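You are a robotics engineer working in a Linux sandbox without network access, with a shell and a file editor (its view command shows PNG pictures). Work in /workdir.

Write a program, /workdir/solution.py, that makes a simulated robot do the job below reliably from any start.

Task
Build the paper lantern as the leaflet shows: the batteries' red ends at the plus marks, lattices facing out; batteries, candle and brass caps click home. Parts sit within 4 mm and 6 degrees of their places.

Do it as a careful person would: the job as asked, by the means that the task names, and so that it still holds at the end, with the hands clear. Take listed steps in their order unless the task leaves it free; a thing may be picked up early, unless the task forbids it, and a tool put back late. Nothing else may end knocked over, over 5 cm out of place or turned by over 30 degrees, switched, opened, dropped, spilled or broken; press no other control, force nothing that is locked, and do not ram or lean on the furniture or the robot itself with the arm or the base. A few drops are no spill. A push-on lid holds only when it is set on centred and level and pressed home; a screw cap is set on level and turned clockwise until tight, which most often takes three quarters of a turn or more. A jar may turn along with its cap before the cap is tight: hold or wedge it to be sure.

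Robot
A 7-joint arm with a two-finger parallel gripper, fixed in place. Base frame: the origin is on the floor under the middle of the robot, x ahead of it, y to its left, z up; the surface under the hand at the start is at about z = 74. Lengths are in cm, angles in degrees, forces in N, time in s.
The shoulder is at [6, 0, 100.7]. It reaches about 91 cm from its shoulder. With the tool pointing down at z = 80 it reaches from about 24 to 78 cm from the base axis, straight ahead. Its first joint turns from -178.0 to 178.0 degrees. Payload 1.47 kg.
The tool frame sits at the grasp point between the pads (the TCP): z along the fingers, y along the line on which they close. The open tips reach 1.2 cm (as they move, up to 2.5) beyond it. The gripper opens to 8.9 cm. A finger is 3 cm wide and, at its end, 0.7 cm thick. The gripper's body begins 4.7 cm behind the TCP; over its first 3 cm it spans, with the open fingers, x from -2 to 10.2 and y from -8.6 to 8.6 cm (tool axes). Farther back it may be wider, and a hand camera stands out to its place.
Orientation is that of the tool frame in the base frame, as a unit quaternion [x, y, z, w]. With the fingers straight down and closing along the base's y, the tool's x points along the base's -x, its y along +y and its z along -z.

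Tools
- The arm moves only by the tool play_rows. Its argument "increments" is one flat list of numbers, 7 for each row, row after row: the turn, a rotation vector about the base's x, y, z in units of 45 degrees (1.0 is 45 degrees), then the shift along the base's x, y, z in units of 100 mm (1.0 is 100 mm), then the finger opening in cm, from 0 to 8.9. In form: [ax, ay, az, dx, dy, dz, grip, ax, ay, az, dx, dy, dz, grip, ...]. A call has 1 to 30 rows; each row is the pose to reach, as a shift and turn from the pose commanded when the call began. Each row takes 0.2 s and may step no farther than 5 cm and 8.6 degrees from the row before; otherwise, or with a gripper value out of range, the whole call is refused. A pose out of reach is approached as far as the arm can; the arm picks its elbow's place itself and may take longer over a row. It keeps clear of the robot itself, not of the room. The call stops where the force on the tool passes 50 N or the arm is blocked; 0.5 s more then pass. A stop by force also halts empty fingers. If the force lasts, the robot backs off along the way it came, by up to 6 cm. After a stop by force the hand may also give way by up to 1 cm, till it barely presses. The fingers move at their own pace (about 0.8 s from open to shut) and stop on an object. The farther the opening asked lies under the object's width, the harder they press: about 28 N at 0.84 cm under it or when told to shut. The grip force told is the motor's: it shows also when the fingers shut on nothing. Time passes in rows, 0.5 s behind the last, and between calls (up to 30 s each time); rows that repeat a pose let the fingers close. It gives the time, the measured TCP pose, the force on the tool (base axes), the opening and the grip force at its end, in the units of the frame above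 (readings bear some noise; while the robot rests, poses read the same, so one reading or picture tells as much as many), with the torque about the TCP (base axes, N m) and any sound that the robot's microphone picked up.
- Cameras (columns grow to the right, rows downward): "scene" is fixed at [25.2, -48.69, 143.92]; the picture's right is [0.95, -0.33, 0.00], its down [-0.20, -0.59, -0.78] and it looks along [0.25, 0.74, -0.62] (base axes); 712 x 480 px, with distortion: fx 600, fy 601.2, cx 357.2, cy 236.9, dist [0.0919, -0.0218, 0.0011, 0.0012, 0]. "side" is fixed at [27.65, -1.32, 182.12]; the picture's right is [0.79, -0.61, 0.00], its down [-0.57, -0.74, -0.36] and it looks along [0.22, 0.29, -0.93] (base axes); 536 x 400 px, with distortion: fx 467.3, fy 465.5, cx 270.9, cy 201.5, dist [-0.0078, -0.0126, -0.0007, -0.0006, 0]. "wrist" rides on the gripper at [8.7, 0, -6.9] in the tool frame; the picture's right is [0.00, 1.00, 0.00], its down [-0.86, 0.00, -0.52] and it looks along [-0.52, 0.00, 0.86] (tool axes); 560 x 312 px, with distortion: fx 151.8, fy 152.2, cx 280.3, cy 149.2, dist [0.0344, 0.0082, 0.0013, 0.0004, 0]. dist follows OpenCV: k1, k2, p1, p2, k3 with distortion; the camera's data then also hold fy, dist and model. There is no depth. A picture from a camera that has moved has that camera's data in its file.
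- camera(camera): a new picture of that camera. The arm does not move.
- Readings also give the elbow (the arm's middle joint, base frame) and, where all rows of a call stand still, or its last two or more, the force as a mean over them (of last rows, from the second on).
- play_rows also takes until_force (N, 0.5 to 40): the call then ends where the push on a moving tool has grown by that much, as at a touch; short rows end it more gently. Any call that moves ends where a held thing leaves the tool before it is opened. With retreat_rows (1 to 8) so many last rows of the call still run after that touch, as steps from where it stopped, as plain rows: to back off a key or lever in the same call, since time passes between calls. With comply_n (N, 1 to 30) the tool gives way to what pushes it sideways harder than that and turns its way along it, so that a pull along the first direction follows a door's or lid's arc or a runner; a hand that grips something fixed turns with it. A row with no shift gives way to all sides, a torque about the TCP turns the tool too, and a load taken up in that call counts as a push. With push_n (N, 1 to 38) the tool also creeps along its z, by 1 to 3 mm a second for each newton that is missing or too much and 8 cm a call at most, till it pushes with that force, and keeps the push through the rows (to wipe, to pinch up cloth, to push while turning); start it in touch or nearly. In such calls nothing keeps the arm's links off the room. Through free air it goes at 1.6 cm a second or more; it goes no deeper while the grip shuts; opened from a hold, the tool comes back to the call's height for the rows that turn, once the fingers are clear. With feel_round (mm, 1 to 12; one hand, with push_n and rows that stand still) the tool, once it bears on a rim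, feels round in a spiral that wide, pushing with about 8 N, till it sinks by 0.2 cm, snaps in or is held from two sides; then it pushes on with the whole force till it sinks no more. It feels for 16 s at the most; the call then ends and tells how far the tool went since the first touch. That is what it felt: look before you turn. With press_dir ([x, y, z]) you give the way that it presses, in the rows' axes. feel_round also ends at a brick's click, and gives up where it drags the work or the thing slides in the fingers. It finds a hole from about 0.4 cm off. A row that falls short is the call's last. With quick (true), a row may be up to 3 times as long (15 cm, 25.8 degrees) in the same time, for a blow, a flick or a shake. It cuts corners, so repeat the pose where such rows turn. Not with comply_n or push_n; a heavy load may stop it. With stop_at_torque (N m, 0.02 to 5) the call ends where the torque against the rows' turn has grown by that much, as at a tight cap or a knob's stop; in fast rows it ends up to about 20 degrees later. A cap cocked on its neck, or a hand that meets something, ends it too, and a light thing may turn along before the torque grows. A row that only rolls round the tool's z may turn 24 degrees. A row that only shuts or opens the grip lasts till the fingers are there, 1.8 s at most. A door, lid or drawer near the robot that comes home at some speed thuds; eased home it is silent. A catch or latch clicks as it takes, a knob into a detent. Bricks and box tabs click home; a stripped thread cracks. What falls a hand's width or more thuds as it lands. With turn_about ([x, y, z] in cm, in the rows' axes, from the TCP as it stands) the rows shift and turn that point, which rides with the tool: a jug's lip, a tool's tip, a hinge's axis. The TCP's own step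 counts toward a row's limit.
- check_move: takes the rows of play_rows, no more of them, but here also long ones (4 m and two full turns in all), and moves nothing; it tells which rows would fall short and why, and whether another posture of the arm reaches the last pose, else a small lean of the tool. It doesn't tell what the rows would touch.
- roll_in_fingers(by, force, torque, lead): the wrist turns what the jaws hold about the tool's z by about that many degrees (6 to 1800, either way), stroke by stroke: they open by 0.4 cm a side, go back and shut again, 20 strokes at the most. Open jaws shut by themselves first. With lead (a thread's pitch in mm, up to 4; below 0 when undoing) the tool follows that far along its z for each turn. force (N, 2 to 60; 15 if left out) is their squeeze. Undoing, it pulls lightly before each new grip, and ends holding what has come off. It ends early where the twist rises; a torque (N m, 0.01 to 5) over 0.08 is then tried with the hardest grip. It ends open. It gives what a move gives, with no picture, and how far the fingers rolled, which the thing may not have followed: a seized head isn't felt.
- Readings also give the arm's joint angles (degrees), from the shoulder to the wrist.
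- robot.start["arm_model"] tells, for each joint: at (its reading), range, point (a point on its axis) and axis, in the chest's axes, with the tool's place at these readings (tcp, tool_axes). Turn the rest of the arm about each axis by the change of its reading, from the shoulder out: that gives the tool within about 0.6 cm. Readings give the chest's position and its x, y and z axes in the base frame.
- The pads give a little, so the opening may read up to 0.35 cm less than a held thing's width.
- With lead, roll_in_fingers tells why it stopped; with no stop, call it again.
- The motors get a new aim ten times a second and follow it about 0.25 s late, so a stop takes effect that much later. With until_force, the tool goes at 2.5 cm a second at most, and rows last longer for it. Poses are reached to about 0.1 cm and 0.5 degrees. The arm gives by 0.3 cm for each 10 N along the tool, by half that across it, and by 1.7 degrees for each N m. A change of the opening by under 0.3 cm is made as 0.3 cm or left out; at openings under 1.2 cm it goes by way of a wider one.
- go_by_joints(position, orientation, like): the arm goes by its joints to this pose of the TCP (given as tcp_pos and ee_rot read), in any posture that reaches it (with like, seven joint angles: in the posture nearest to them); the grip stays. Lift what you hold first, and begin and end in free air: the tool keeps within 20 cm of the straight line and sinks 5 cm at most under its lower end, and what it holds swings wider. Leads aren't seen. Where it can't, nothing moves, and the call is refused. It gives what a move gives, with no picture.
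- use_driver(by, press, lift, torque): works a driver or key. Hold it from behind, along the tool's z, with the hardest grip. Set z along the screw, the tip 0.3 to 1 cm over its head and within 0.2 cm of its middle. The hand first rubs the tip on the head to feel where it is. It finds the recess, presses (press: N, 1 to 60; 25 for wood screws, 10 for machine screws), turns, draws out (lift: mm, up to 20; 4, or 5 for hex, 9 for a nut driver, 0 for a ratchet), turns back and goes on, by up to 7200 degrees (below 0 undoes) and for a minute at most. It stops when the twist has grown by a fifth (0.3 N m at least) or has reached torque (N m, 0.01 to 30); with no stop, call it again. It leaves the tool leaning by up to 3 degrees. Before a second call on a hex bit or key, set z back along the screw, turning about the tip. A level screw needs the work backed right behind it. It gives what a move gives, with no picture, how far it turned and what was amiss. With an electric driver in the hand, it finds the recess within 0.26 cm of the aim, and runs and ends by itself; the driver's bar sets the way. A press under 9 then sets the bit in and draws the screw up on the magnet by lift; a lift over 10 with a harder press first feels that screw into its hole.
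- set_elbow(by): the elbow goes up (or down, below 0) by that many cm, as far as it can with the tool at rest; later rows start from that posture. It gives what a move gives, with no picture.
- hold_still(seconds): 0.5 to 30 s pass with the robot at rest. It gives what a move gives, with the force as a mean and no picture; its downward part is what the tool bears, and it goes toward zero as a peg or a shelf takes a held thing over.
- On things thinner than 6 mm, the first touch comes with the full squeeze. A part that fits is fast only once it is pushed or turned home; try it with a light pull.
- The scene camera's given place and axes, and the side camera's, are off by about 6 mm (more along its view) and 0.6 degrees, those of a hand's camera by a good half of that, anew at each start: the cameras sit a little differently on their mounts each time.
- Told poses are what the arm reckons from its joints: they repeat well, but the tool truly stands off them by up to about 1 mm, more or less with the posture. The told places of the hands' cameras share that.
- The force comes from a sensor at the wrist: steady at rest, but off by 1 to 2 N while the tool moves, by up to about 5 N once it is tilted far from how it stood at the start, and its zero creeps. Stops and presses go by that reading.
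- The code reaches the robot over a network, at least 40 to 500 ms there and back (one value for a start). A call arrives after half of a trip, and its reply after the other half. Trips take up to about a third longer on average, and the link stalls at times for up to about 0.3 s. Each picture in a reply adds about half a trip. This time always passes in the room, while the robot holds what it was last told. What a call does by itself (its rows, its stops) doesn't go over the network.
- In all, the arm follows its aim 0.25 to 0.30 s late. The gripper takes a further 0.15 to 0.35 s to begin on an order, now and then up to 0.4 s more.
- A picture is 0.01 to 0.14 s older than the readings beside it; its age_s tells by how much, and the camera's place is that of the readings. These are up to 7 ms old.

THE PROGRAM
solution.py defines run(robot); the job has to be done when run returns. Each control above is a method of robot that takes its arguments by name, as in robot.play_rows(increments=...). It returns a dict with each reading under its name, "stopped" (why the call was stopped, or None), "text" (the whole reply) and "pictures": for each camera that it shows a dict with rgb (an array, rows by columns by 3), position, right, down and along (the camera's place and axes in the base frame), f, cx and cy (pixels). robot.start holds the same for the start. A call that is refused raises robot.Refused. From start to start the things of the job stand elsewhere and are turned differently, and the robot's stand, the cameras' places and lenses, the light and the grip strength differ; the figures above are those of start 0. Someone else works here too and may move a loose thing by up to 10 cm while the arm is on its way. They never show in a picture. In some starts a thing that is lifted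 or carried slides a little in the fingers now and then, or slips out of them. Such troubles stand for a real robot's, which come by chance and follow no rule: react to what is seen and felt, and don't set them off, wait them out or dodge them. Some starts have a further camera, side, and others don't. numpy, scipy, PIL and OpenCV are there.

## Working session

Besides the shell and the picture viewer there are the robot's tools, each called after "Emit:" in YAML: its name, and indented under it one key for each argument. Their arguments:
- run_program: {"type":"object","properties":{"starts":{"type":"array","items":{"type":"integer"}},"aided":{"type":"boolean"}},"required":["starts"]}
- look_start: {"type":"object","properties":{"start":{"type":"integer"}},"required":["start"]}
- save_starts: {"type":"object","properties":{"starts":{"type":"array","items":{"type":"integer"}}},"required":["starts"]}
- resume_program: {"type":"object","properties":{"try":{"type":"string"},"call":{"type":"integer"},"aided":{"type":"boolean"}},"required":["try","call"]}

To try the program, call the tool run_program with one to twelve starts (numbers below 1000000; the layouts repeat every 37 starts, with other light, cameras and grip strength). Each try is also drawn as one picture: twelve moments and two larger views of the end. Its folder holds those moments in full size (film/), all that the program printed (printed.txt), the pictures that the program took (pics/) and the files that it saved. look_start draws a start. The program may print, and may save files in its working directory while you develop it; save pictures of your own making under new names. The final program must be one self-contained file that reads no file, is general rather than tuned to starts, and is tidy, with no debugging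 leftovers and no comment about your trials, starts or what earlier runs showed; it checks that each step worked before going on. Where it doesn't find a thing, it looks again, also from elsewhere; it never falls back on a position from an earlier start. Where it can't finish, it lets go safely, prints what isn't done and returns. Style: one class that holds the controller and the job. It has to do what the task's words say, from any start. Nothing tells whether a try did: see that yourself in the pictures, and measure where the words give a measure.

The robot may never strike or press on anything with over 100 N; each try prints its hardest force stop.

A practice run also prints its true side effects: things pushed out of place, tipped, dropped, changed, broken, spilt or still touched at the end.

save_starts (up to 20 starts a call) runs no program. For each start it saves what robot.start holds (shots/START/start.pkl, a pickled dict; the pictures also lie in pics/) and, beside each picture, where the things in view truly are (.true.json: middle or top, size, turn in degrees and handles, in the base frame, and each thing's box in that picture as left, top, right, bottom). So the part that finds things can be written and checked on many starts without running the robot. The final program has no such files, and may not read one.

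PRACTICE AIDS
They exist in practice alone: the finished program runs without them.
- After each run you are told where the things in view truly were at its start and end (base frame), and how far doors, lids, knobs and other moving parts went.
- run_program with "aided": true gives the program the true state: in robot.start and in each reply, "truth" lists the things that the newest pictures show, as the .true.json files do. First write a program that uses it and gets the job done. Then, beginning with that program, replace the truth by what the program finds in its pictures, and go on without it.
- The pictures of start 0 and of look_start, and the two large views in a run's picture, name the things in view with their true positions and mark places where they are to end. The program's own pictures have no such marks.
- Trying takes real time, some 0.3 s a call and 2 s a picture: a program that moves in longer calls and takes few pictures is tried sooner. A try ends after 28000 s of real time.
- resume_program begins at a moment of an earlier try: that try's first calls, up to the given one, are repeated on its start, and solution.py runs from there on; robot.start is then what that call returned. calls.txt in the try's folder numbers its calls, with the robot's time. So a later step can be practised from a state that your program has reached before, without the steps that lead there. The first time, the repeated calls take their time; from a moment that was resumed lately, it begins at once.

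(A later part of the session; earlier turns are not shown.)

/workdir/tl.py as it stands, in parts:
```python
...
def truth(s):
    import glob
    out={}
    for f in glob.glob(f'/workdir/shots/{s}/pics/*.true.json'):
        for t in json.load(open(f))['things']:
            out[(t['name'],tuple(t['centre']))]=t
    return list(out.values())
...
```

Emit:
run_program:
  starts: [93,94,95,96,97,98,99,100,101,108]
  aided: true

```text
start 93: the program ran to its end; ended at 1583 s after 824 calls; force stops 0; side effects: none; picture: runs/041_start93/film.png
truly, at the start (base frame, cm): lantern plinth middle [36.9, 36.2, 76.0], turned -138.0 degrees; grooved post middle [58.6, 32.4, 83.0], turned -40.0 degrees; grooved post middle [63.6, 28.2, 83.0], turned -40.0 degrees; grooved post middle [68.6, 24.1, 83.0], turned -40.0 degrees; grooved post middle [73.6, 19.9, 83.0], turned -40.0 degrees; cream lattice panel middle [12.4, 67.2, 80.7], turned -45.0 degrees; red lattice panel middle [22.6, 57.0, 80.7], turned -45.0 degrees; cream lattice panel middle [17.4, 72.1, 80.7], turned -45.0 degrees; red lattice panel middle [27.6, 62.0, 80.7], turned -45.0 degrees; top rail middle [43.7, 14.0, 75.1], turned 135.0 degrees; top rail middle [52.1, 17.8, 75.4], turned -40.0 degrees; top rail middle [55.3, 21.7, 75.4], turned -40.0 degrees; top rail middle [58.5, 25.5, 75.4], turned -40.0 degrees; lantern roof middle [15.4, 46.1, 77.1], turned -104.0 degrees; lantern battery middle [61.0, 1.5, 75.5], turned -78.0 degrees; lantern battery middle [64.2, 8.6, 75.9], turned -40.0 degrees
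truly, at the end (base frame, cm): lantern plinth middle [36.9, 36.2, 76.0], turned -138.0 degrees; grooved post middle [37.4, 44.7, 83.0], turned -138.0 degrees; grooved post middle [45.4, 35.8, 83.1], turned 132.0 degrees; grooved post middle [36.5, 27.7, 83.1], turned 41.0 degrees; grooved post middle [28.5, 36.7, 83.0], turned -48.0 degrees; cream lattice panel middle [33.0, 40.8, 82.7], turned -138.0 degrees; red lattice panel middle [41.4, 40.3, 82.7], turned 131.0 degrees; cream lattice panel middle [41.0, 31.9, 82.7], turned 42.0 degrees; red lattice panel middle [32.5, 32.3, 82.7], turned -49.0 degrees; top rail middle [32.9, 40.7, 89.4], turned -138.0 degrees; top rail middle [41.0, 31.8, 89.4], turned 42.0 degrees; top rail middle [32.5, 32.2, 89.4], turned 132.0 degrees; top rail middle [41.4, 40.2, 89.4], turned 132.0 degrees; lantern roof middle [37.0, 36.2, 91.7], turned -138.0 degrees; lantern battery middle [34.8, 38.8, 77.9], turned -138.0 degrees; lantern battery middle [39.3, 33.7, 77.9], turned -138.0 degrees
The lantern is built.

start 94: the program ran to its end; ended at 3091 s after 1608 calls; force stops 0; side effects: lantern knob2 on the floor; picture: runs/041_start94/film.png
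truly, at the start (base frame, cm): lantern plinth middle [46.5, -4.5, 76.0], turned -166.0 degrees; grooved post middle [52.9, -24.2, 83.0], turned -87.0 degrees; grooved post middle [53.3, -30.7, 83.0], turned -87.0 degrees; grooved post middle [53.6, -37.2, 83.0], turned -87.0 degrees; grooved post middle [53.9, -43.7, 83.0], turned -87.0 degrees; cream lattice panel middle [47.6, 29.9, 80.7], turned -95.0 degrees; red lattice panel middle [46.4, 15.5, 80.7], turned -95.0 degrees; cream lattice panel middle [54.6, 29.3, 80.7], turned -95.0 degrees; red lattice panel middle [53.4, 15.0, 80.7], turned -95.0 degrees; top rail middle [31.1, -18.9, 75.3], turned 103.0 degrees; top rail middle [37.8, -29.3, 75.4], turned -87.0 degrees; top rail middle [42.8, -29.0, 75.4], turned -87.0 degrees; top rail middle [47.8, -28.8, 75.4], turned -87.0 degrees; lantern roof middle [37.5, 15.2, 77.1], turned -75.0 degrees; lantern battery middle [25.2, -51.4, 74.7], turned -60.0 degrees; lantern battery middle [48.0, -53.3, 74.7], turned -116.0 degrees
truly, at the end (base frame, cm): lantern plinth middle [47.9, -7.5, 76.0], turned -172.0 degrees; grooved post middle [54.3, -12.6, 83.1], turned 98.0 degrees; grooved post middle [52.8, -0.7, 83.1], turned -172.0 degrees; grooved post middle [41.4, -15.9, 81.8], turned -105.0 degrees; grooved post middle [37.6, -2.7, 75.0], turned -3.0 degrees; cream lattice panel middle [48.2, -16.2, 77.0], turned -78.0 degrees; red lattice panel middle [83.1, -59.5, 5.3], turned -103.0 degrees; cream lattice panel middle [45.3, 8.6, 76.5], turned -171.0 degrees; red lattice panel middle [53.6, -6.6, 82.7], turned 98.0 degrees; top rail middle [46.7, -1.2, 88.4], turned -173.0 degrees; top rail middle [48.1, -13.0, 89.0], turned 6.0 degrees; top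 rail middle [41.2, -7.6, 88.6], turned -81.0 degrees; top rail middle [53.3, -6.5, 89.7], turned -83.0 degrees; lantern roof middle [35.5, 15.2, 77.1], turned -74.0 degrees; lantern battery middle [48.5, -10.9, 77.9], turned -172.0 degrees; lantern battery middle [47.5, -4.1, 77.9], turned -172.0 degrees
106 217s MISHAP there is no way for the hand
106 217s MISHAP there is no way for the hand
106 217s MISHAP there is no way for the hand
106 217s MISHAP there is no way for the hand
106 217s MISHAP there is no way for the hand
106 217s MISHAP there is no way for the hand
Stopped: the brass caps are not all in place
Not done: brass caps, roof

start 95: the program ran to its end; ended at 1717 s after 792 calls; force stops 0; side effects: none; picture: runs/041_start95/film.png
truly, at the start (base frame, cm): lantern plinth middle [42.0, 36.9, 76.0], turned -37.0 degrees; grooved post middle [60.1, 30.5, 83.0], turned -45.0 degrees; grooved post middle [64.7, 25.9, 83.0], turned -45.0 degrees; grooved post middle [69.3, 21.3, 83.0], turned -45.0 degrees; grooved post middle [73.8, 16.6, 83.0], turned -45.0 degrees; cream lattice panel middle [15.3, 61.8, 80.7], turned -47.0 degrees; red lattice panel middle [25.0, 51.3, 80.7], turned -47.0 degrees; cream lattice panel middle [20.4, 66.6, 80.7], turned -47.0 degrees; red lattice panel middle [30.2, 56.0, 80.7], turned -47.0 degrees; top rail middle [58.1, -3.7, 74.6], turned -44.0 degrees; top rail middle [52.2, 16.6, 75.4], turned -45.0 degrees; top rail middle [55.8, 20.1, 75.4], turned -45.0 degrees; top rail middle [59.3, 23.7, 75.4], turned -45.0 degrees; lantern roof middle [20.1, 42.8, 77.1], turned -67.0 degrees; lantern battery middle [78.3, 5.9, 74.7], turned -120.0 degrees; lantern battery middle [63.6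, 9.2, 75.5], turned 124.0 degrees
truly, at the end (base frame, cm): lantern plinth middle [42.0, 36.9, 76.0], turned -37.0 degrees; grooved post middle [38.3, 46.8, 82.1], turned -138.0 degrees; grooved post middle [50.4, 38.1, 83.1], turned 143.0 degrees; grooved post middle [40.2, 31.1, 84.8], turned 41.0 degrees; grooved post middle [29.0, 38.3, 82.1], turned -48.0 degrees; cream lattice panel middle [34.5, 34.6, 82.6], turned -32.0 degrees; red lattice panel middle [46.0, 34.1, 82.7], turned 41.0 degrees; cream lattice panel middle [46.1, 42.2, 82.7], turned 135.0 degrees; red lattice panel middle [33.4, 42.4, 80.7], turned -138.0 degrees; top rail middle [43.1, 43.0, 87.3], turned -49.0 degrees; top rail middle [34.9, 36.1, 89.8], turned -32.0 degrees; top rail middle [34.9, 43.5, 89.3], turned 42.0 degrees; top rail middle [43.4, 37.7, 89.8], turned 54.0 degrees; lantern roof middle [20.1, 42.8, 77.1], turned -67.0 degrees; lantern battery middle [40.0, 34.1, 77.9], turned -37.0 degrees; lantern battery middle [44.0, 39.6, 77.9], turned -37.0 degrees
Stopped: there is no way to take a cap
Not done: brass caps, roof

start 96: the program ran to its end; ended at 783 s after 414 calls; force stops 0; side effects: none; picture: runs/041_start96/film.png
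truly, at the start (base frame, cm): lantern plinth middle [55.2, 9.1, 76.0], turned 167.0 degrees; grooved post middle [65.4, -14.1, 83.0], turned -103.0 degrees; grooved post middle [64.0, -20.4, 83.0], turned -103.0 degrees; grooved post middle [62.6, -26.8, 83.0], turned -103.0 degrees; grooved post middle [61.2, -33.1, 83.0], turned -103.0 degrees; cream lattice panel middle [56.3, 43.7, 80.7], turned -90.0 degrees; red lattice panel middle [56.3, 29.3, 80.7], turned -90.0 degrees; cream lattice panel middle [63.3, 43.7, 80.7], turned -90.0 degrees; red lattice panel middle [63.3, 29.3, 80.7], turned -90.0 degrees; top rail middle [44.6, -13.8, 75.4], turned -103.0 degrees; top rail middle [49.4, -12.9, 75.4], turned -109.0 degrees; top rail middle [54.3, -16.0, 75.4], turned -103.0 degrees; top rail middle [59.2, -17.1, 75.4], turned -103.0 degrees; lantern roof middle [45.8, 29.5, 77.1], turned -90.0 degrees; lantern battery middle [38.3, -26.0, 75.2], turned 163.0 degrees; lantern battery middle [52.8, -42.4, 74.7], turned -145.0 degrees
truly, at the end (base frame, cm): lantern plinth middle [55.2, 9.1, 76.0], turned 167.0 degrees; grooved post middle [62.3, 13.7, 83.0], turned 166.0 degrees; grooved post middle [59.8, 2.0, 83.0], turned 77.0 degrees; grooved post middle [50.6, 16.3, 83.0], turned -102.0 degrees; grooved post middle [48.0, 4.6, 83.0], turned -13.0 degrees; cream lattice panel middle [54.0, 3.3, 82.7], turned -13.0 degrees; red lattice panel middle [60.8, -49.0, 74.3], turned -141.0 degrees; cream lattice panel middle [56.5, 15.0, 82.7], turned 167.0 degrees; red lattice panel middle [49.3, 10.5, 82.7], turned -102.0 degrees; top rail middle [44.6, -13.8, 75.4], turned -103.0 degrees; top rail middle [49.4, -12.8, 75.4], turned -109.0 degrees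; top rail middle [54.3, -16.0, 75.4], turned -103.0 degrees; top rail middle [59.2, -17.1, 75.4], turned -103.0 degrees; lantern roof middle [45.8, 29.5, 77.1], turned -90.0 degrees; lantern battery middle [54.5, 5.8, 77.9], turned 167.0 degrees; electric candle middle [55.2, 9.1, 79.9], turned 28.0 degrees
165 293s MISHAP a post slipped out of the fingers
165 293s TROUBLE a post slipped out of the fingers
332 612s MISHAP a red panel slipped out of the fingers
332 612s TROUBLE a red panel slipped out of the fingers
356 662s MISHAP a red panel slipped out of the fingers
356 662s TROUBLE a red panel slipped out of the fingers
Stopped: there is no way to take a red panel
Not done: red panels, lower rails, upper rails, brass caps, roof

start 97: the program ran to its end; ended at 3893 s after 1830 calls; force stops 0; side effects: none; picture: runs/041_start97/film.png
truly, at the start (base frame, cm): lantern plinth middle [46.5, 27.8, 76.0], turned 138.0 degrees; grooved post middle [61.8, 17.6, 83.0], turned -48.0 degrees; grooved post middle [66.2, 12.8, 83.0], turned -48.0 degrees; grooved post middle [70.6, 8.0, 83.0], turned -48.0 degrees; grooved post middle [74.9, 3.2, 83.0], turned -48.0 degrees; cream lattice panel middle [18.0, 55.9, 80.7], turned -43.0 degrees; red lattice panel middle [28.6, 46.1, 80.7], turned -43.0 degrees; cream lattice panel middle [22.7, 61.0, 80.7], turned -43.0 degrees; red lattice panel middle [33.3, 51.2, 80.7], turned -43.0 degrees; top rail middle [49.6, 0.8, 75.4], turned -48.0 degrees; top rail middle [48.9, 7.7, 75.4], turned 127.0 degrees; top rail middle [57.0, 7.5, 75.4], turned -48.0 degrees; top rail middle [60.7, 10.8, 75.4], turned -48.0 degrees; lantern roof middle [24.1, 33.7, 77.1], turned -171.0 degrees; lantern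 battery middle [60.3, -10.1, 75.9], turned -48.0 degrees; lantern battery middle [64.0, -6.7, 75.9], turned -48.0 degrees
truly, at the end (base frame, cm): lantern plinth middle [39.7, 27.6, 76.0], turned 117.0 degrees; grooved post middle [56.1, 34.4, 75.8], turned -137.0 degrees; grooved post middle [41.3, 44.8, 79.9], turned -172.0 degrees; grooved post middle [37.0, 19.5, 83.0], turned 27.0 degrees; grooved post middle [31.6, 30.2, 83.0], turned -63.0 degrees; cream lattice panel middle [34.4, 24.8, 82.7], turned -63.0 degrees; red lattice panel middle [42.2, 23.9, 82.7], turned 42.0 degrees; cream lattice panel middle [48.7, 33.0, 76.6], turned 144.0 degrees; red lattice panel middle [36.1, 36.4, 76.9], turned -156.0 degrees; top rail middle [39.3, 36.5, 81.9], turned -73.0 degrees; top rail middle [34.3, 24.9, 89.4], turned 116.0 degrees; top rail middle [32.9, 42.2, 80.6], turned -5.0 degrees; top rail middle [47.9, 31.3, 78.2], turned 8.0 degrees; lantern roof middle [23.5, 35.3, 77.1], turned -162.0 degrees; lantern battery middle [36.7, 25.9, 77.9], turned 117.0 degrees; lantern battery middle [42.8, 29.0, 77.9], turned 117.0 degrees
40 101s MISHAP a battery slipped out of the fingers
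40 101s TROUBLE a battery slipped out of the fingers
Stopped: the brass caps are not all in place
Not done: brass caps, roof

start 98: the program ran to its end; ended at 1736 s after 657 calls; force stops 0; side effects: none; picture: runs/041_start98/film.png
truly, at the start (base frame, cm): lantern plinth middle [34.7, 41.5, 76.0], turned -143.0 degrees; grooved post middle [49.9, 28.4, 83.0], turned -42.0 degrees; grooved post middle [54.7, 24.1, 83.0], turned -42.0 degrees; grooved post middle [59.5, 19.7, 83.0], turned -42.0 degrees; grooved post middle [64.3, 15.3, 83.0], turned -42.0 degrees; cream lattice panel middle [5.2, 67.7, 80.7], turned -46.0 degrees; red lattice panel middle [15.3, 57.4, 80.7], turned -46.0 degrees; cream lattice panel middle [10.2, 72.6, 80.7], turned -46.0 degrees; red lattice panel middle [20.3, 62.3, 80.7], turned -46.0 degrees; top rail middle [39.3, 10.4, 75.4], turned -42.0 degrees; top rail middle [42.7, 14.1, 75.4], turned -42.0 degrees; top rail middle [46.1, 17.8, 75.4], turned -42.0 degrees; top rail middle [49.4, 21.5, 75.4], turned -42.0 degrees; lantern roof middle [9.6, 44.4, 77.1], turned 90.0 degrees; lantern battery middle [67.6, 7.3, 74.7], turned -139.0 degrees; lantern battery middle [59.2, -4.0, 74.7], turned -10.0 degrees
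truly, at the end (base frame, cm): lantern plinth middle [34.7, 41.5, 76.0], turned -143.0 degrees; grooved post middle [35.9, 49.9, 83.1], turned -143.0 degrees; grooved post middle [43.1, 40.3, 83.0], turned 127.0 degrees; grooved post middle [26.3, 42.8, 83.0], turned -53.0 degrees; grooved post middle [33.5, 33.1, 83.0], turned 37.0 degrees; cream lattice panel middle [38.3, 36.8, 82.7], turned 37.0 degrees; red lattice panel middle [39.5, 45.2, 82.7], turned 127.0 degrees; cream lattice panel middle [31.1, 46.4, 82.7], turned -143.0 degrees; red lattice panel middle [29.9, 38.0, 82.7], turned -54.0 degrees; top rail middle [38.3, 36.8, 89.4], turned 37.0 degrees; top rail middle [31.1, 46.4, 89.4], turned 37.0 degrees; top rail middle [29.9, 38.0, 89.4], turned 127.0 degrees; top rail middle [39.6, 45.1, 89.4], turned 127.0 degrees; lantern roof middle [9.6, 44.4, 77.1], turned 90.0 degrees; lantern battery middle [36.8, 38.9, 77.9], turned -143.0 degrees; lantern battery middle [32.8, 44.3, 77.9], turned -143.0 degrees
498 1101s MISHAP a cap slipped out of the fingers
498 1101s TROUBLE a cap slipped out of the fingers
Stopped: there is no way to take a cap
Not done: brass caps, roof

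start 99: the program ran to its end; ended at 884 s after 449 calls; force stops 0; side effects: lantern knob3 on the floor; picture: runs/041_start99/film.png
truly, at the start (base frame, cm): lantern plinth middle [45.1, 30.8, 76.0], turned 166.0 degrees; grooved post middle [68.6, 22.6, 83.0], turned -51.0 degrees; grooved post middle [72.7, 17.6, 83.0], turned -51.0 degrees; grooved post middle [76.8, 12.6, 83.0], turned -51.0 degrees; grooved post middle [81.0, 7.6, 83.0], turned -51.0 degrees; cream lattice panel middle [21.7, 60.3, 80.7], turned -46.0 degrees; red lattice panel middle [31.8, 50.0, 80.7], turned -46.0 degrees; cream lattice panel middle [26.7, 65.2, 80.7], turned -46.0 degrees; red lattice panel middle [36.8, 54.9, 80.7], turned -46.0 degrees; top rail middle [55.5, 6.4, 75.4], turned -51.0 degrees; top rail middle [59.4, 9.5, 75.4], turned -51.0 degrees; top rail middle [63.3, 12.7, 75.4], turned -51.0 degrees; top rail middle [67.1, 15.9, 75.4], turned -51.0 degrees; lantern roof middle [24.2, 42.8, 77.1], turned -46.0 degrees; lantern battery middle [72.1, 6.2, 75.5], turned -151.0 degrees; lantern battery middle [69.6, -1.8, 75.9], turned -51.0 degrees
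truly, at the end (base frame, cm): lantern plinth middle [45.1, 30.8, 76.0], turned 166.0 degrees; grooved post middle [52.3, 35.2, 83.0], turned 166.0 degrees; grooved post middle [40.7, 38.0, 83.0], turned -103.0 degrees; grooved post middle [49.5, 23.5, 83.0], turned 77.0 degrees; grooved post middle [37.8, 26.4, 83.0], turned -14.0 degrees; cream lattice panel middle [43.6, 25.0, 82.7], turned -14.0 degrees; red lattice panel middle [50.9, 29.4, 82.7], turned 76.0 degrees; cream lattice panel middle [46.5, 36.7, 82.7], turned 166.0 degrees; red lattice panel middle [39.3, 32.3, 82.7], turned -104.0 degrees; top rail middle [43.6, 24.9, 89.4], turned -14.0 degrees; top rail middle [46.5, 36.6, 89.4], turned -14.0 degrees; top rail middle [39.2, 32.2, 89.4], turned 76.0 degrees; top rail middle [50.9, 29.3, 89.4], turned 76.0 degrees; lantern roof middle [24.2, 42.8, 77.1], turned -46.0 degrees; lantern battery middle [45.9, 34.1, 77.9], turned 166.0 degrees; lantern battery middle [44.3, 27.5, 77.9], turned 166.0 degrees
Stopped: there is no way for the hand
Stopped: there is no way for the hand
Stopped: there is no way for the hand
Not done: brass caps, roof

start 100: the program ran to its end; ended at 1551 s after 708 calls; force stops 0; side effects: none; picture: runs/041_start100/film.png
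truly, at the start (base frame, cm): lantern plinth middle [60.3, -9.0, 76.0], turned -13.0 degrees; grooved post middle [67.3, -28.3, 83.0], turned -93.0 degrees; grooved post middle [67.0, -34.8, 83.0], turned -93.0 degrees; grooved post middle [66.7, -41.3, 83.0], turned -93.0 degrees; grooved post middle [66.4, -47.7, 83.0], turned -93.0 degrees; cream lattice panel middle [61.5, 27.6, 80.7], turned -81.0 degrees; red lattice panel middle [63.8, 13.4, 80.7], turned -81.0 degrees; cream lattice panel middle [68.4, 28.7, 80.7], turned -81.0 degrees; red lattice panel middle [70.7, 14.5, 80.7], turned -81.0 degrees; top rail middle [46.7, -31.7, 75.4], turned -93.0 degrees; top rail middle [51.8, -29.3, 75.4], turned 99.0 degrees; top rail middle [56.7, -32.1, 75.4], turned -93.0 degrees; top rail middle [61.7, -32.3, 75.4], turned -93.0 degrees; lantern roof middle [53.3, 10.1, 77.1], turned 147.0 degrees; lantern battery middle [58.6, -53.2, 74.7], turned -17.0 degrees; lantern battery middle [48.0, -51.0, 75.5], turned -107.0 degrees
truly, at the end (base frame, cm): lantern plinth middle [60.3, -8.8, 76.0], turned -13.0 degrees; grooved post middle [67.5, -4.3, 83.0], turned 167.0 degrees; grooved post middle [64.8, -16.0, 83.1], turned 77.0 degrees; grooved post middle [55.8, -1.6, 83.0], turned -103.0 degrees; grooved post middle [53.1, -13.3, 83.1], turned -14.0 degrees; cream lattice panel middle [59.0, -14.7, 82.7], turned -13.0 degrees; red lattice panel middle [66.2, -10.2, 82.7], turned 76.0 degrees; cream lattice panel middle [61.7, -3.0, 82.7], turned 167.0 degrees; red lattice panel middle [54.5, -7.5, 82.7], turned -104.0 degrees; top rail middle [59.0, -14.7, 89.4], turned -13.0 degrees; top rail middle [61.6, -3.0, 89.4], turned 167.0 degrees; top rail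 middle [54.5, -7.5, 89.4], turned 77.0 degrees; top rail middle [66.2, -10.2, 89.4], turned 77.0 degrees; lantern roof middle [60.4, -8.9, 91.7], turned 167.0 degrees; lantern battery middle [59.7, -12.2, 77.9], turned -13.0 degrees; lantern battery middle [61.1, -5.5, 77.9], turned -13.0 degrees
80 178s TROUBLE the fingers met something at a battery
89 196s TROUBLE the fingers met something at a battery
99 216s TROUBLE the fingers met something at a battery
108 234s TROUBLE the fingers met something at a battery
The lantern is built.

start 101: the program ran to its end; ended at 1485 s after 633 calls; force stops 0; side effects: none; picture: runs/041_start101/film.png
truly, at the start (base frame, cm): lantern plinth middle [45.4, 0.6, 76.0], turned -88.0 degrees; grooved post middle [49.6, -17.4, 83.0], turned -90.0 degrees; grooved post middle [49.6, -23.9, 83.0], turned -90.0 degrees; grooved post middle [49.6, -30.4, 83.0], turned -90.0 degrees; grooved post middle [49.6, -36.9, 83.0], turned -90.0 degrees; cream lattice panel middle [39.7, 37.4, 80.7], turned -85.0 degrees; red lattice panel middle [40.9, 23.1, 80.7], turned -85.0 degrees; cream lattice panel middle [46.7, 38.0, 80.7], turned -85.0 degrees; red lattice panel middle [47.9, 23.7, 80.7], turned -85.0 degrees; top rail middle [29.2, -21.7, 75.4], turned -90.0 degrees; top rail middle [34.2, -21.7, 75.4], turned -90.0 degrees; top rail middle [39.2, -21.7, 75.4], turned -90.0 degrees; top rail middle [44.2, -21.7, 75.4], turned -90.0 degrees; lantern roof middle [30.2, 25.7, 77.1], turned -95.0 degrees; lantern battery middle [27.0, -37.0, 75.5], turned -100.0 degrees; lantern battery middle [44.2, -33.5, 75.5], turned -137.0 degrees
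truly, at the end (base frame, cm): lantern plinth middle [45.4, 0.6, 76.0], turned -88.0 degrees; grooved post middle [51.1, 6.8, 83.0], turned -178.0 degrees; grooved post middle [51.6, -5.2, 83.0], turned 92.0 degrees; grooved post middle [39.6, -5.7, 83.0], turned 2.0 degrees; grooved post middle [39.1, 6.3, 83.0], turned -88.0 degrees; cream lattice panel middle [39.3, 0.2, 82.7], turned -87.0 degrees; red lattice panel middle [45.6, -5.5, 82.7], turned 2.0 degrees; cream lattice panel middle [51.4, 0.7, 82.7], turned 92.0 degrees; red lattice panel middle [45.1, 6.5, 82.7], turned -178.0 degrees; top rail middle [39.4, 0.2, 89.4], turned -88.0 degrees; top rail middle [51.3, 0.8, 89.4], turned -87.0 degrees; top rail middle [45.1, 6.5, 89.4], turned 2.0 degrees; top rail middle [45.6, -5.5, 89.4], turned 2.0 degrees; lantern roof middle [30.2, 25.7, 77.1], turned -95.0 degrees; lantern battery middle [48.8, 0.6, 77.9], turned -88.0 degrees; lantern battery middle [42.0, 0.4, 77.9], turned -88.0 degrees
Stopped: there is no way to take a cap
Not done: brass caps, roof

start 108: the program ran to its end; ended at 1665 s after 677 calls; force stops 0; side effects: none; picture: runs/041_start108/film.png
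truly, at the start (base frame, cm): lantern plinth middle [44.3, 27.6, 76.0], turned 175.0 degrees; grooved post middle [64.6, 20.6, 83.0], turned -47.0 degrees; grooved post middle [69.1, 15.9, 83.0], turned -47.0 degrees; grooved post middle [73.5, 11.1, 83.0], turned -47.0 degrees; grooved post middle [78.0, 6.4, 83.0], turned -47.0 degrees; cream lattice panel middle [19.9, 63.7, 80.7], turned -48.0 degrees; red lattice panel middle [29.7, 53.1, 80.7], turned -48.0 degrees; cream lattice panel middle [25.1, 68.4, 80.7], turned -48.0 degrees; red lattice panel middle [34.8, 57.8, 80.7], turned -48.0 degrees; top rail middle [52.7, 3.5, 75.4], turned -47.0 degrees; top rail middle [56.4, 6.9, 75.4], turned -47.0 degrees; top rail middle [60.0, 10.3, 75.4], turned -47.0 degrees; top rail middle [63.6, 13.8, 75.4], turned -47.0 degrees; lantern roof middle [17.6, 47.2, 77.1], turned -92.0 degrees; lantern battery middle [68.6, -9.4, 75.4], turned 119.0 degrees; lantern battery middle [66.1, 1.0, 75.5], turned 28.0 degrees
truly, at the end (base frame, cm): lantern plinth middle [44.3, 27.6, 76.0], turned 175.0 degrees; grooved post middle [50.8, 33.2, 83.0], turned 175.0 degrees; grooved post middle [49.8, 21.2, 83.0], turned 86.0 degrees; grooved post middle [38.8, 34.1, 83.0], turned -95.0 degrees; grooved post middle [37.8, 22.2, 83.1], turned -5.0 degrees; cream lattice panel middle [43.9, 21.7, 82.7], turned -5.0 degrees; red lattice panel middle [50.3, 27.2, 82.7], turned 85.0 degrees; cream lattice panel middle [44.9, 33.7, 82.7], turned 175.0 degrees; red lattice panel middle [38.3, 28.2, 82.7], turned -94.0 degrees; top rail middle [43.9, 21.7, 89.4], turned -5.0 degrees; top rail middle [44.9, 33.6, 89.4], turned -5.0 degrees; top rail middle [38.3, 28.1, 89.4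], turned 85.0 degrees; top rail middle [50.3, 27.2, 89.4], turned 85.0 degrees; lantern roof middle [44.3, 27.6, 91.7], turned -95.0 degrees; lantern battery middle [44.7, 31.0, 77.9], turned 175.0 degrees; lantern battery middle [44.2, 24.2, 77.9], turned 175.0 degrees
The lantern is built.
```

```bash
cd /workdir; cp final_039.py solution.py; for s in 94 95 97; do echo == $s; grep -n "dropping\|PUSHING\|MAKING\|TROUBLE\|MISHAP" runs/041_start$s/log.txt | cut -d: -f2- | awk '{k=$3" "$4" "$5" "$6" "$7; if(k!=p)print; p=k}' | cut -c1-130 | head -24; done
```

```text
== 94
106 217s MISHAP there is no way for the hand
446 873s dropping cap [ 9.55 -6.54  0.  ] [35.7  -0.64 96.92]
446 873s MISHAP a cap slipped out of the fingers
446 873s TROUBLE a cap slipped out of the fingers
458 890s PUSHING cap [35.74 -0.55 74.9 ] [-1.86  6.75  0.  ] 41
516 1022s dropping cap [9.1  5.44 0.  ] [ 39.14 -12.07  96.8 ]
516 1022s MISHAP a cap slipped out of the fingers
516 1022s TROUBLE a cap slipped out of the fingers
603 1170s dropping cap [-3.19 -9.46  0.  ] [47.29  5.47 96.8 ]
603 1170s MISHAP a cap slipped out of the fingers
603 1170s TROUBLE a cap slipped out of the fingers
616 1190s TROUBLE there is no way to take a cap
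636 1231s TROUBLE a cap could not be made out
640 1242s TROUBLE there is no way to take a cap
666 1286s TROUBLE a cap could not be made out
670 1298s TROUBLE there is no way to take a cap
702 1356s TROUBLE the fingers did not get hold of a cap
712 1374s TROUBLE a cap slipped out of the fingers
738 1419s MISHAP a cap slipped out of the fingers
738 1419s TROUBLE a cap slipped out of the fingers
843 1596s MISHAP a plinth was not found again
905 1719s MISHAP the plinth was not found again
992 1872s MISHAP a plinth was not found again
1007 1914s MISHAP the plinth was not found again
== 95
450 892s dropping cap [-6.68  9.31  0.  ] [42.2  48.5  96.83]
450 892s MISHAP a cap slipped out of the fingers
450 892s TROUBLE a cap slipped out of the fingers
584 1120s MISHAP a plinth was not found again
636 1208s MISHAP a cap does not sit in its place
636 1208s TROUBLE a cap does not sit in its place
646 1233s TROUBLE the fingers met something at a cap
660 1258s dropping cap [-1.45 -9.83  0.  ] [34.23 28.91 96.99]
660 1258s MISHAP a cap slipped out of the fingers
660 1258s TROUBLE a cap slipped out of the fingers
676 1279s PUSHING cap [34.87 29.88 74.91] [ 7.58 -6.52  0.  ] 36
689 1344s TROUBLE there is no way to take a cap
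== 97
40 101s MISHAP a battery slipped out of the fingers
40 101s TROUBLE a battery slipped out of the fingers
469 1012s dropping cap [-1.87 -9.47  0.  ] [54.15 33.69 96.88]
469 1012s MISHAP a cap slipped out of the fingers
469 1012s TROUBLE a cap slipped out of the fingers
511 1093s dropping cap [ 4.4 -9.5  0. ] [49.33 37.68 96.94]
511 1093s MISHAP a cap slipped out of the fingers
511 1093s TROUBLE a cap slipped out of the fingers
566 1179s TROUBLE a cap could not be made out
608 1273s MISHAP a cap slipped out of the fingers
608 1273s TROUBLE a cap slipped out of the fingers
709 1486s MISHAP a plinth was not found again
722 1532s MISHAP a cap slipped out of the fingers
722 1532s TROUBLE a cap slipped out of the fingers
792 1686s MISHAP a cap slipped out of the fingers
792 1686s TROUBLE a cap slipped out of the fingers
855 1824s MISHAP the plinth was not found again
903 1923s MISHAP a plinth was not found again
1072 2273s MISHAP the plinth was not found again
1145 2415s MISHAP a plinth was not found again
1307 2752s MISHAP the plinth was not found again
1353 2847s MISHAP a plinth was not found again
1743 3643s MISHAP a cap slipped out of the fingers
1743 3643s TROUBLE a cap slipped out of the fingers
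```

```bash
cd /workdir && cat > dev/t71.py <<'EOF'
"first moment at which the built lantern changed"
import sys,json,numpy as np
for run in sys.argv[1:]:
    n0=int([x for x in open(f'/workdir/runs/{run}/log.txt') if '--- brass caps' in x][0].split()[0]); ref=None; last=n0
    for l in open(f'/workdir/runs/{run}/truth.log'):
        n,j=l.split(' ',1); n=int(n)
        if n<n0-12: continue
        T=[t for t in json.loads(j) if any(w in t[0] for w in ('post','panel','rail','plinth'))]
        if n<=n0 or ref is None: ref=(ref or [])+T; continue
        bad=[(t[0],t[1]) for t in T if min([np.linalg.norm(np.subtract(t[1],r[1])) for r in ref if r[0]==t[0]] or [0])>.5]
        if bad: print(run,'changed between',last,'and',n,bad[:3]); break
        if T: last=n
EOF
python dev/t71.py 041_start94 041_start95 041_start97 041_start93 041_start98 041_start100 041_start101 041_start108 041_start99
```

```text
041_start94 changed between 732 and 737 [('grooved post', [41.5, -11.6, 85.9]), ('grooved post', [38.9, 0.1, 86.7]), ('red lattice panel', [40.2, -5.7, 85.5])]
041_start95 changed between 524 and 529 [('grooved post', [40.7, 45.6, 86.7]), ('grooved post', [43.2, 28.3, 84.8]), ('grooved post', [33.6, 35.5, 84.1])]
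041_start97 changed between 584 and 589 [('grooved post', [55.2, 28.0, 86.7]), ('grooved post', [46.3, 36.0, 85.8]), ('cream lattice panel', [50.9, 31.9, 83.7])]
```

```bash
cd /workdir && awk '$1>=505 && $1<=531' runs/041_start95/log.txt | cut -c1-150; echo; awk '$1>=566 && $1<=590' runs/041_start97/log.txt | cut -c1-150; echo; awk '$1>=712 && $1<=738' runs/041_start94/log.txt | cut -c1-150; grep -n "    def " src/m_builder.py | awk '{printf "%s %s ", $1,$3}' | sed 's/(self,\?//g'
```

```text
507 984s haunt #161 cap s0.35 c1.00 n68 at[41.09 45.22 90.9 ] 0.35
511 990s locate #162 cap s0.49 c1.00 n102 at[40.74 45.54 91.16]  new 0.56 alone 0.59 1.4 up 1.00 [-0.35  0.32  0.26]
511 990s plan cap ('brass caps', 2) cost 1.3 open 3.4 gap 0.35 tilt 2/0 [  0.     0.     2.7   46.59 173.87   0.  ]
513 996s locate #163 cap s0.78 c0.40 n5 at[40.78 45.43 89.67]  new 0.86 alone 0.91 0.2 up 1.00 [ 0.04 -0.11 -1.49]
517 1002s haunt #164 cap s0.56 c0.40 n56 at[40.73 45.42 90.9 ] 0.06
518 1004s resync 0.16 0.1
522 1007s locate #165 cap s0.45 c1.00 n107 at[40.69 45.58 91.28]  new 0.53 alone 0.54 0.1 up 1.00 [-0.03  0.16  0.38]
522 1007s plan cap ('brass caps', 2) cost 1.4 open 3.4 gap 0.35 tilt 2/0 [  0.     0.     2.7   68.88 166.3    0.  ]
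524 1013s locate #166 cap s0.62 c1.00 n162 at[40.75 45.52 91.16]  new 0.72 alone 0.71 0.2 up 1.00 [ 0.06 -0.06 -0.12]
529 1022s hold #167 cap s0.39 c0.99 n53 at[40.8  45.51 94.83] [ 0.06  0.01 -0.05] | alt 0.48 n66 [0.01 0.64 8.08] 1.68
531 1025s hold #168 cap s0.48 c0.85 n43 at[34.07 36.2  96.33] [ 0.07  0.01 -0.04] | alt 0.63 n42 [-0.06  0.24  0.07] 1.56
531 1025s slid #169 cap s0.63 c0.87 n42 at[34.  36.1 96.1] [-0.06  0.24  0.07]
531 1025s plinth #170 plinth s0.23 c0.71 n3113 at[41.38 36.32 75.98] err[-0.32 -0.18 -1.22] yaw1 t10 30 [-0.66 -0.67  0.  ] 0.1

566 1179s locate #181 cap s0.82 c0.40 n1 at[46.25 35.91 77.62]  new 0.00 alone 0.86 1.8 up 0.00 [  0.12  -0.04 -13.28]
566 1179s TROUBLE a cap could not be made out
566 1179s --- brass caps cpu 78
570 1186s haunt #182 cap s0.39 c1.00 n68 at[55.21 28.1  90.9 ] 0.36
574 1191s locate #183 cap s0.86 c0.40 n3 at[54.99 28.22 90.33]  new 0.36 alone 0.57 3.1 up 1.00 [-0.22  0.13 -0.57]
578 1198s haunt #184 cap s0.31 c1.00 n66 at[55.19 28.5  90.9 ] 0.39
582 1203s locate #185 cap s0.56 c0.97 n106 at[54.89 28.49 91.38]  new 0.79 alone 0.69 1.0 up 1.00 [-0.3  -0.01  0.47]
582 1203s plan cap ('brass caps', 0) cost 1.3 open 3.4 gap 0.35 tilt 0/0 [  0.     0.     2.7  173.87 -46.59   0.  ]
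584 1211s locate #186 cap s0.61 c1.00 n165 at[54.95 28.42 91.27]  new 0.84 alone 0.78 0.5 up 1.00 [ 0.06 -0.07 -0.11]
589 1220s hold #187 cap s0.73 c0.97 n50 at[54.91 28.46 94.93] [ 0.07  0.02 -0.1 ] | alt 0.75 n50 [-0.06  0.17  0.11] 1.67

712 1374s TROUBLE a cap slipped out of the fingers
712 1374s --- brass caps cpu 210
716 1378s haunt #208 cap s0.41 c0.78 n97 at[39.62 -0.46 91.69] 0.64
720 1383s locate #209 cap s0.67 c0.76 n104 at[39.51  0.32 92.02]  new 0.78 alone 0.85 0.2 up 1.00 [-0.11  0.78  0.33]
720 1383s plan cap None cost 5.6 open 3.8 gap 0.60 tilt 25/0 [ -0.79   0.09   2.69 114.75 113.84  19.88]
722 1394s locate #210 cap s0.61 c0.56 n154 at[39.55  0.33 92.06]  new 0.43 alone 0.80 10.1 up 1.00 [0.04 0.02 0.04]
726 1399s haunt #211 cap s0.57 c0.78 n94 at[39.57  0.05 91.68] 0.27
730 1403s locate #212 cap s0.51 c0.79 n103 at[39.32  0.18 91.64]  new 0.71 alone 0.71 0.0 up 1.00 [-0.24  0.14 -0.04]
730 1403s plan cap None cost 13.0 open 3.8 gap 0.60 tilt 23/0 [   0.6    -0.51    2.69   64.56 -154.49  -29.03]
732 1409s locate #213 cap s0.56 c0.89 n160 at[39.32  0.21 91.49]  new 0.77 alone 0.72 1.0 up 1.00 [-0.    0.02 -0.15]
737 1417s hold #214 cap s0.43 c0.80 n50 at[39.32  0.19 95.22] [-0.    0.   -0.04] | alt 0.65 n53 [-0.02  0.24  0.07] 1.68
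737 1417s slid #215 cap s0.65 c0.88 n53 at[39.26  0.21 94.94] [-0.02  0.24  0.07]
738 1419s MISHAP a cap slipped out of the fingers
738 1419s TROUBLE a cap slipped out of the fingers
738 1419s --- brass caps cpu 224
23: __init__ 36: read 44: play 67: line 70: rise 73: set_fingers 76: others 81: load 86: place_about_axis): 93: follow_route 101: swing_to 112: straighten_arm): 125: travel 145: snap): 158: look_at 162: look_round 168: screens 172: neighbours 174: distance(other): 181: carried 184: move 190: set_lost 194: collect 210: sweep 219: survey): 248: calibrate): 264: refit 280: relocate 298: measure_plinth 316: try_haunts 334: find_again 360: find_plinth): 374: search_table 384: inspect 402: check_hold): 412: measure_hold 427: merit(other): 439: has_slid 445: pick 481: let_go 488: lower 494: touch_down 501: square_up 520: set_aside 524: place(): 540: push 549: put_back): 557: enter 571: enter_grooves 579: at(height, 605: work_in 618: interlock 637: sits 652: press_home 674: hover 676: wanted(): 691: insert 701: secure 707: mount 735: plan_for 739: deliver 762: choose 766: rank(item): 784: fetch 811: make_room 824: build): 842: withdraw): 848: run): 
```

```bash
cd /workdir && sed -n 160,420p src/m_builder.py | grep -v "#DEV$"
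```

```text
        return self.snap()

    def look_round(self, point, distance, count=2):
        views = []
        for _ in range(count):
            views.append(self.look_at(point, distance, earlier=views))
        return views

    def screens(self, *items):
        """The things that may hide these from the camera."""
        return [other for other in self.things if not other.lost and all(other is not item for item in items)]

    def neighbours(self, item):
        """The parts near a thing that are easily moved, the nearest first."""
        def distance(other):
            return np.linalg.norm(middle_of(other) - middle_of(item))

        return sorted((other for other in self.others(item)
                       if other.carrier is not self.plinth and not is_large(other.model) and other.model not in PANELS
                       and distance(other) < 9 + other.model.radius + item.model.radius), key=distance)

    def carried(self, item):
        return [other for other in self.things if other.carrier is item]

    def move(self, item, T):
        """Notes a new pose for a thing and for all that it carries."""
        change = (on_table(item.model, T) if is_large(item.model) else T) @ inverse(item.pose)
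        for other in [item] + self.carried(item):
            other.pose = change @ other.pose

    def set_lost(self, item, lost):
        for other in [item] + self.carried(item):
            other.lost, other.views = lost, []

    def collect(self, model, views, centre, half):
        """Searches the views for the things of a model that are lost or not yet known."""
        known = [item for item in self.things if item.model is model]
        lost = [item for item in known if item.lost]
        wanted = next(count for kind, count in STOCK if kind is model) - len(known) + len(lost)
        for result in search(model, views, self.screens(), self.table, centre, half, wanted) if wanted else ():
            if lost:
                item = lost.pop(np.argmin([apart(other.pose, result.pose)[0] for other in lost]))
            else:
                item = thing(model, result.pose)
                self.things += [item] + [thing(part, item.pose @ T, item) for part, T in RACKED.get(model.name, ())]
            self.move(item, result.pose)
            self.set_lost(item, False)
            item.views = result.views

    def sweep(self, radius, height, azimuths):
        views = []
        for azimuth in sorted(azimuths, reverse=bool(bearing(self.aim[:3, 3] - SHOULDER) > 15)):
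            T = from_polar((azimuth, radius, height, 0, -20, 0))
            if gap(T, self.load(), room_of(self.others())) > 1.5:
                self.travel(T)
                views.append(self.snap())
        return views

    def survey(self):
        """Finds the table, the large things on it and as many of the small ones as show."""
        self.rise(max(0, 110 - self.aim[2, 3]))
        views = []
        for radius, height, azimuths in SWEEPS:
            views += self.sweep(radius, height, azimuths)
            self.table, self.things = table_outline(views, *WORKSPACE), []
            for model, _ in STOCK[:4] if self.table is not None else ():
                self.collect(model, views, *WORKSPACE)
            if sum(is_large(item.model) for item in self.things) == 4:
                break
        else:
            raise RuntimeError("the plinth, the mats and the leaflet were not all found")
        self.plinth = next(item for item in self.things if item.model is PLINTH)
        self.calibrate()
        for view in views:
            view.fix = self.fix
        for mat in [item for item in self.things if is_mat(item)]:
            close = []
            for x in (8, -8):
                close.append(self.look_at(apply(mat.pose, (x, -9, 0)), 27, earlier=close))
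            mat.views = mat.views + close
            views += close
        for item in self.things:
            if is_large(item.model) and item is not self.plinth:
                self.refit(item, item.views, (0.5, 0.5, 0.03, 0.1, 0.1, 2))
        for model, _ in STOCK[4:9]:
            self.collect(model, views, *WORKSPACE)

    def calibrate(self):
        """Finds how the camera sits on the hand from views of the plinth from all sides."""
        for _ in range(4):
            T, others = self.plinth.pose, self.screens(self.plinth)
            views = [self.look_at(T[:3, 3], distance, twist)
                     for twist, distance in ((-110, 19), (-20, 30), (15, 17), (110, 19))]
            for reaches in ((12, 10, 8, 6, 4, 3), (8, 6, 4, 3, 2, 1.5, 1.5, 1.5)):
                T = fit(PLINTH, on_table(PLINTH, T), views, (1, 1, 0.03, 0.1, 0.1, 3), others, reaches,
                        camera_spread=(0.4, 0.4, 0.6, 0.5, 0.5, 0.5)).pose
            if min(agreement(PLINTH, T, view, others) for view in views) > 0.38:
                self.fix = views[0].fix
                return self.move(self.plinth, T)
            self.find_again(self.plinth)
        raise RuntimeError("the plinth could not be measured")

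    def refit(self, item, views, spread):
        """Measures a thing anew whose pose is nearly known; tells whether it is there."""
        model, others = item.model, self.screens(item)
        results = [fit_level(model, item.pose @ turn(X, lean), views, spread, others, (5, 4, 3, 2, 1.5, 1.5))
                   for lean in (LEANS if model in PANELS else (0,))]
        result = max(results, key=lambda other: other.worth + 0.05 * (other is results[0]))
        shifted = fits_round(model, item.pose, views, spread, others, (0.5, 1.1))
        result = max([result] + shifted, key=lambda other: other.score + 0.05 * (other is result))
        newest = agreement(model, result.pose, views[-1], others)
        if newest < 0.25 or newest < 0.55 and result.colour < 0.25:
            return False
        self.move(item, result.pose)
        item.views = views[-3:]
        return True

    def relocate(self, item, views, afresh=False):
        """Measures a part in views of which the last is new; tells whether it is still there."""
        if item.carrier is not None:
            return self.refit(item, views, IN_RACK)
        model, others = item.model, self.screens(item)
        result = locate(model, item.pose, views, others)
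        if afresh:
            result = reconsidered(result, item, others)
        newest, alone = agreement(model, result.pose, views[-1], others), locate(model, result.pose, views[-1:], others)
        drift = np.linalg.norm(np.subtract(*project(views[-1], [middle_of(result), middle_of(alone)])))
        if newest < 0.28 or not convincing(result) or alone.score > newest + 0.2 and drift > 4:
            if afresh or not convincing(alone) or misfit(model, alone.pose, item.pose) > 0.7:
                return False
            result, views = alone, views[-1:]
        item.pose, item.views = twin_near(model, result.pose, item.pose), views[-3:]
        return True

    def measure_plinth(self, views, farthest=1.2):
        """Measures the plinth with all that is built on it; tells whether it is there."""
        plinth, parts = self.plinth, self.carried(self.plinth)
        model = joined(PLINTH, [(part.model, inverse(plinth.pose) @ part.pose) for part in parts])
        others, results = self.screens(plinth, *parts), []
        for radius in np.arange(0, farthest + 0.1, 0.4):
            results += [fit(model, moved(plinth.pose, by), views, (0.4, 0.4, 0.03, 0.1, 0.1, 2), others)
                        for by in ring(radius, 0, max(1, round(12 * radius)))]
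            result = max(results, key=lambda other: other.score)
            if result.score > 0.48:
                break
        stayed = misfit(PLINTH, result.pose, plinth.pose) < 0.3
        if result.score < (0.25 if stayed else 0.36) or result.seen < 200:
            return False
        self.move(plinth, result.pose)
        return True

    def try_haunts(self, item, haunts):
        """Whether a lost part is at or near one of these poses, each given with what would carry it there."""
        model, others = item.model, self.screens(item)
        for T, carrier in haunts:
            if np.linalg.norm((apply(T, model.middle) - middle_of(item))[:2]) < 8:
                views = self.look_round(apply(T, model.middle), 17 + model.radius / 2)
                result = best_of(result for lean in (LEANS if model in PANELS else (0,)) for result in fits_round(
                    model, T @ turn(X, lean), views, IN_RACK, others, (0, 0.5, 1.1), (0, -15, 15)))
                doubtful = not convincing(result) and model not in PANELS
                if doubtful or model in PANELS and misfit(model, result.pose, T) > 0.6:
                    result, carrier = locate(model, result.pose, views, others), None
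                if (convincing(result) and result.worth > 0.5 * doubtful
                        and misfit(model, result.pose, T) < (0.6 if carrier else 3.5)):
                    item.pose, item.carrier, item.lost, item.views = result.pose, carrier, False, views
                    return True
        return False

    def find_again(self, item):
        """Looks for a thing that is not where it was: first round about that place, then everywhere."""
        self.set_lost(item, True)
        if item.carrier is not None and not self.held:
            with contextlib.suppress(RuntimeError):
                self.find_again(item.carrier)
            self.set_lost(item.carrier, False)
            if self.refit(item, [self.look_at(middle_of(item), 22)], IN_RACK):
                return
            item.carrier, item.lost = None, True
        if self.try_haunts(item, item.haunts[:1] + item.haunts[1:][-1:]):
            return
        centre, views = np.r_[middle_of(item)[:2], MAT_TOP], []
        for distance in (32, 26, 26):
            views.append(self.look_at(centre, distance + 8 * is_large(item.model), earlier=views))
            for other in self.neighbours(item) if len(views) == 3 and item.haunts else ():
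                self.relocate(other, views)
            if len(views) > 1:
                self.collect(item.model, views, centre, 14 + item.model.radius)
                if not item.lost:
                    return
        if not (item.haunts and self.try_haunts(item, [(item.pose, None)])):
            self.search_table(item.model)
        if item.lost:
            raise RuntimeError(f"a {item.model.name} was not found again")

    def find_plinth(self):
        """Finds the plinth anew; only a pose that also fits all that is built on it counts."""
        plinth, before = self.plinth, self.plinth.pose
        if self.measure_plinth(self.look_round(before[:3, 3], 34), 2.4):
            return
        try:
            self.find_again(plinth)
            if not self.measure_plinth(self.look_round(plinth.pose[:3, 3], 30)):
                raise RuntimeError("the plinth was not found again")
        except RuntimeError:
            self.move(plinth, before)
            self.set_lost(plinth, False)
            raise

    def search_table(self, model):
        """Looks over the whole table for the missing things of a model, each time from other places."""
        self.searches += 1
        before = sum(item.model is model for item in self.screens())
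        for radius, height, step in ((42, 110, 32), (58, 102, 24), (36, 104, 32)):
            azimuths = np.arange(self.searches * 0.38 % 1 * step - 70, 104, step)
            self.collect(model, self.sweep(radius, height, azimuths), *WORKSPACE)
            if sum(item.model is model for item in self.screens()) > before:
                return

    def inspect(self, item):
        """Takes a close look at a part, and finds it again if it has gone."""
        last_known, item.examined = item.pose, True
        for _ in range(3):
            if item.lost:
                self.find_again(item)
            point, distance = middle_of(item), 15.5 + item.model.radius / 2
            if item.carrier:
                views = self.look_round(point, distance + 3, 1)
            else:
                views = self.look_round(point, distance, 3 if item.model in (POST, *PANELS) else 2)
            if self.relocate(item, views, afresh=True):
                return
            item.pose, item.lost = item.pose if item.carrier else last_known, True
        raise RuntimeError(f"a {item.model.name} could not be made out")

    # ------------------------------------------------------------ holding

    def check_hold(self):
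        """Notes whether the held part has left the fingers, or has worked its way to their edge."""
        held = self.held
        if held and (self.opening < self.asked + 0.2 or "left the tool" in self.reply["text"]):
            T, self.held = self.tool @ held.grip, None
            held.item.pose, held.item.lost = settled(held.item.model, T, self.screens(held.item)), True
            raise RuntimeError(f"a {held.item.model.name} slipped out of the fingers")
        if held and self.opening < held.width - 0.25:
            held.width, held.shaky = self.opening, True

    def measure_hold(self, view):
        """Measures how the part lies between the pads, where it may have slid or swung; gives the fit."""
        held, model = self.held, self.held.item.model
        anchor = apply(held.grip, held.manner.anchor)
        T, pivot = view.tool @ held.grip, view.tool @ shift(*anchor)
        depth = tip_reach(self.opening) - apply(held.grip, held.manner.contacts)[:, 2].min()
        spins, play = ((-24, -12, 0, 12, 24), 6) if model is ROOF else ((0,), 0.3)
        result = fit(model, T, [view], (0.15, 0.01, 0.06, 0.2, 2, 0.3), (), (4, 3, 2, 1.5, 1.5), pivot)
        starts = [moved(pivot, -drop * Z) @ turn(Y, swing) @ turn(Z, spin)
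```

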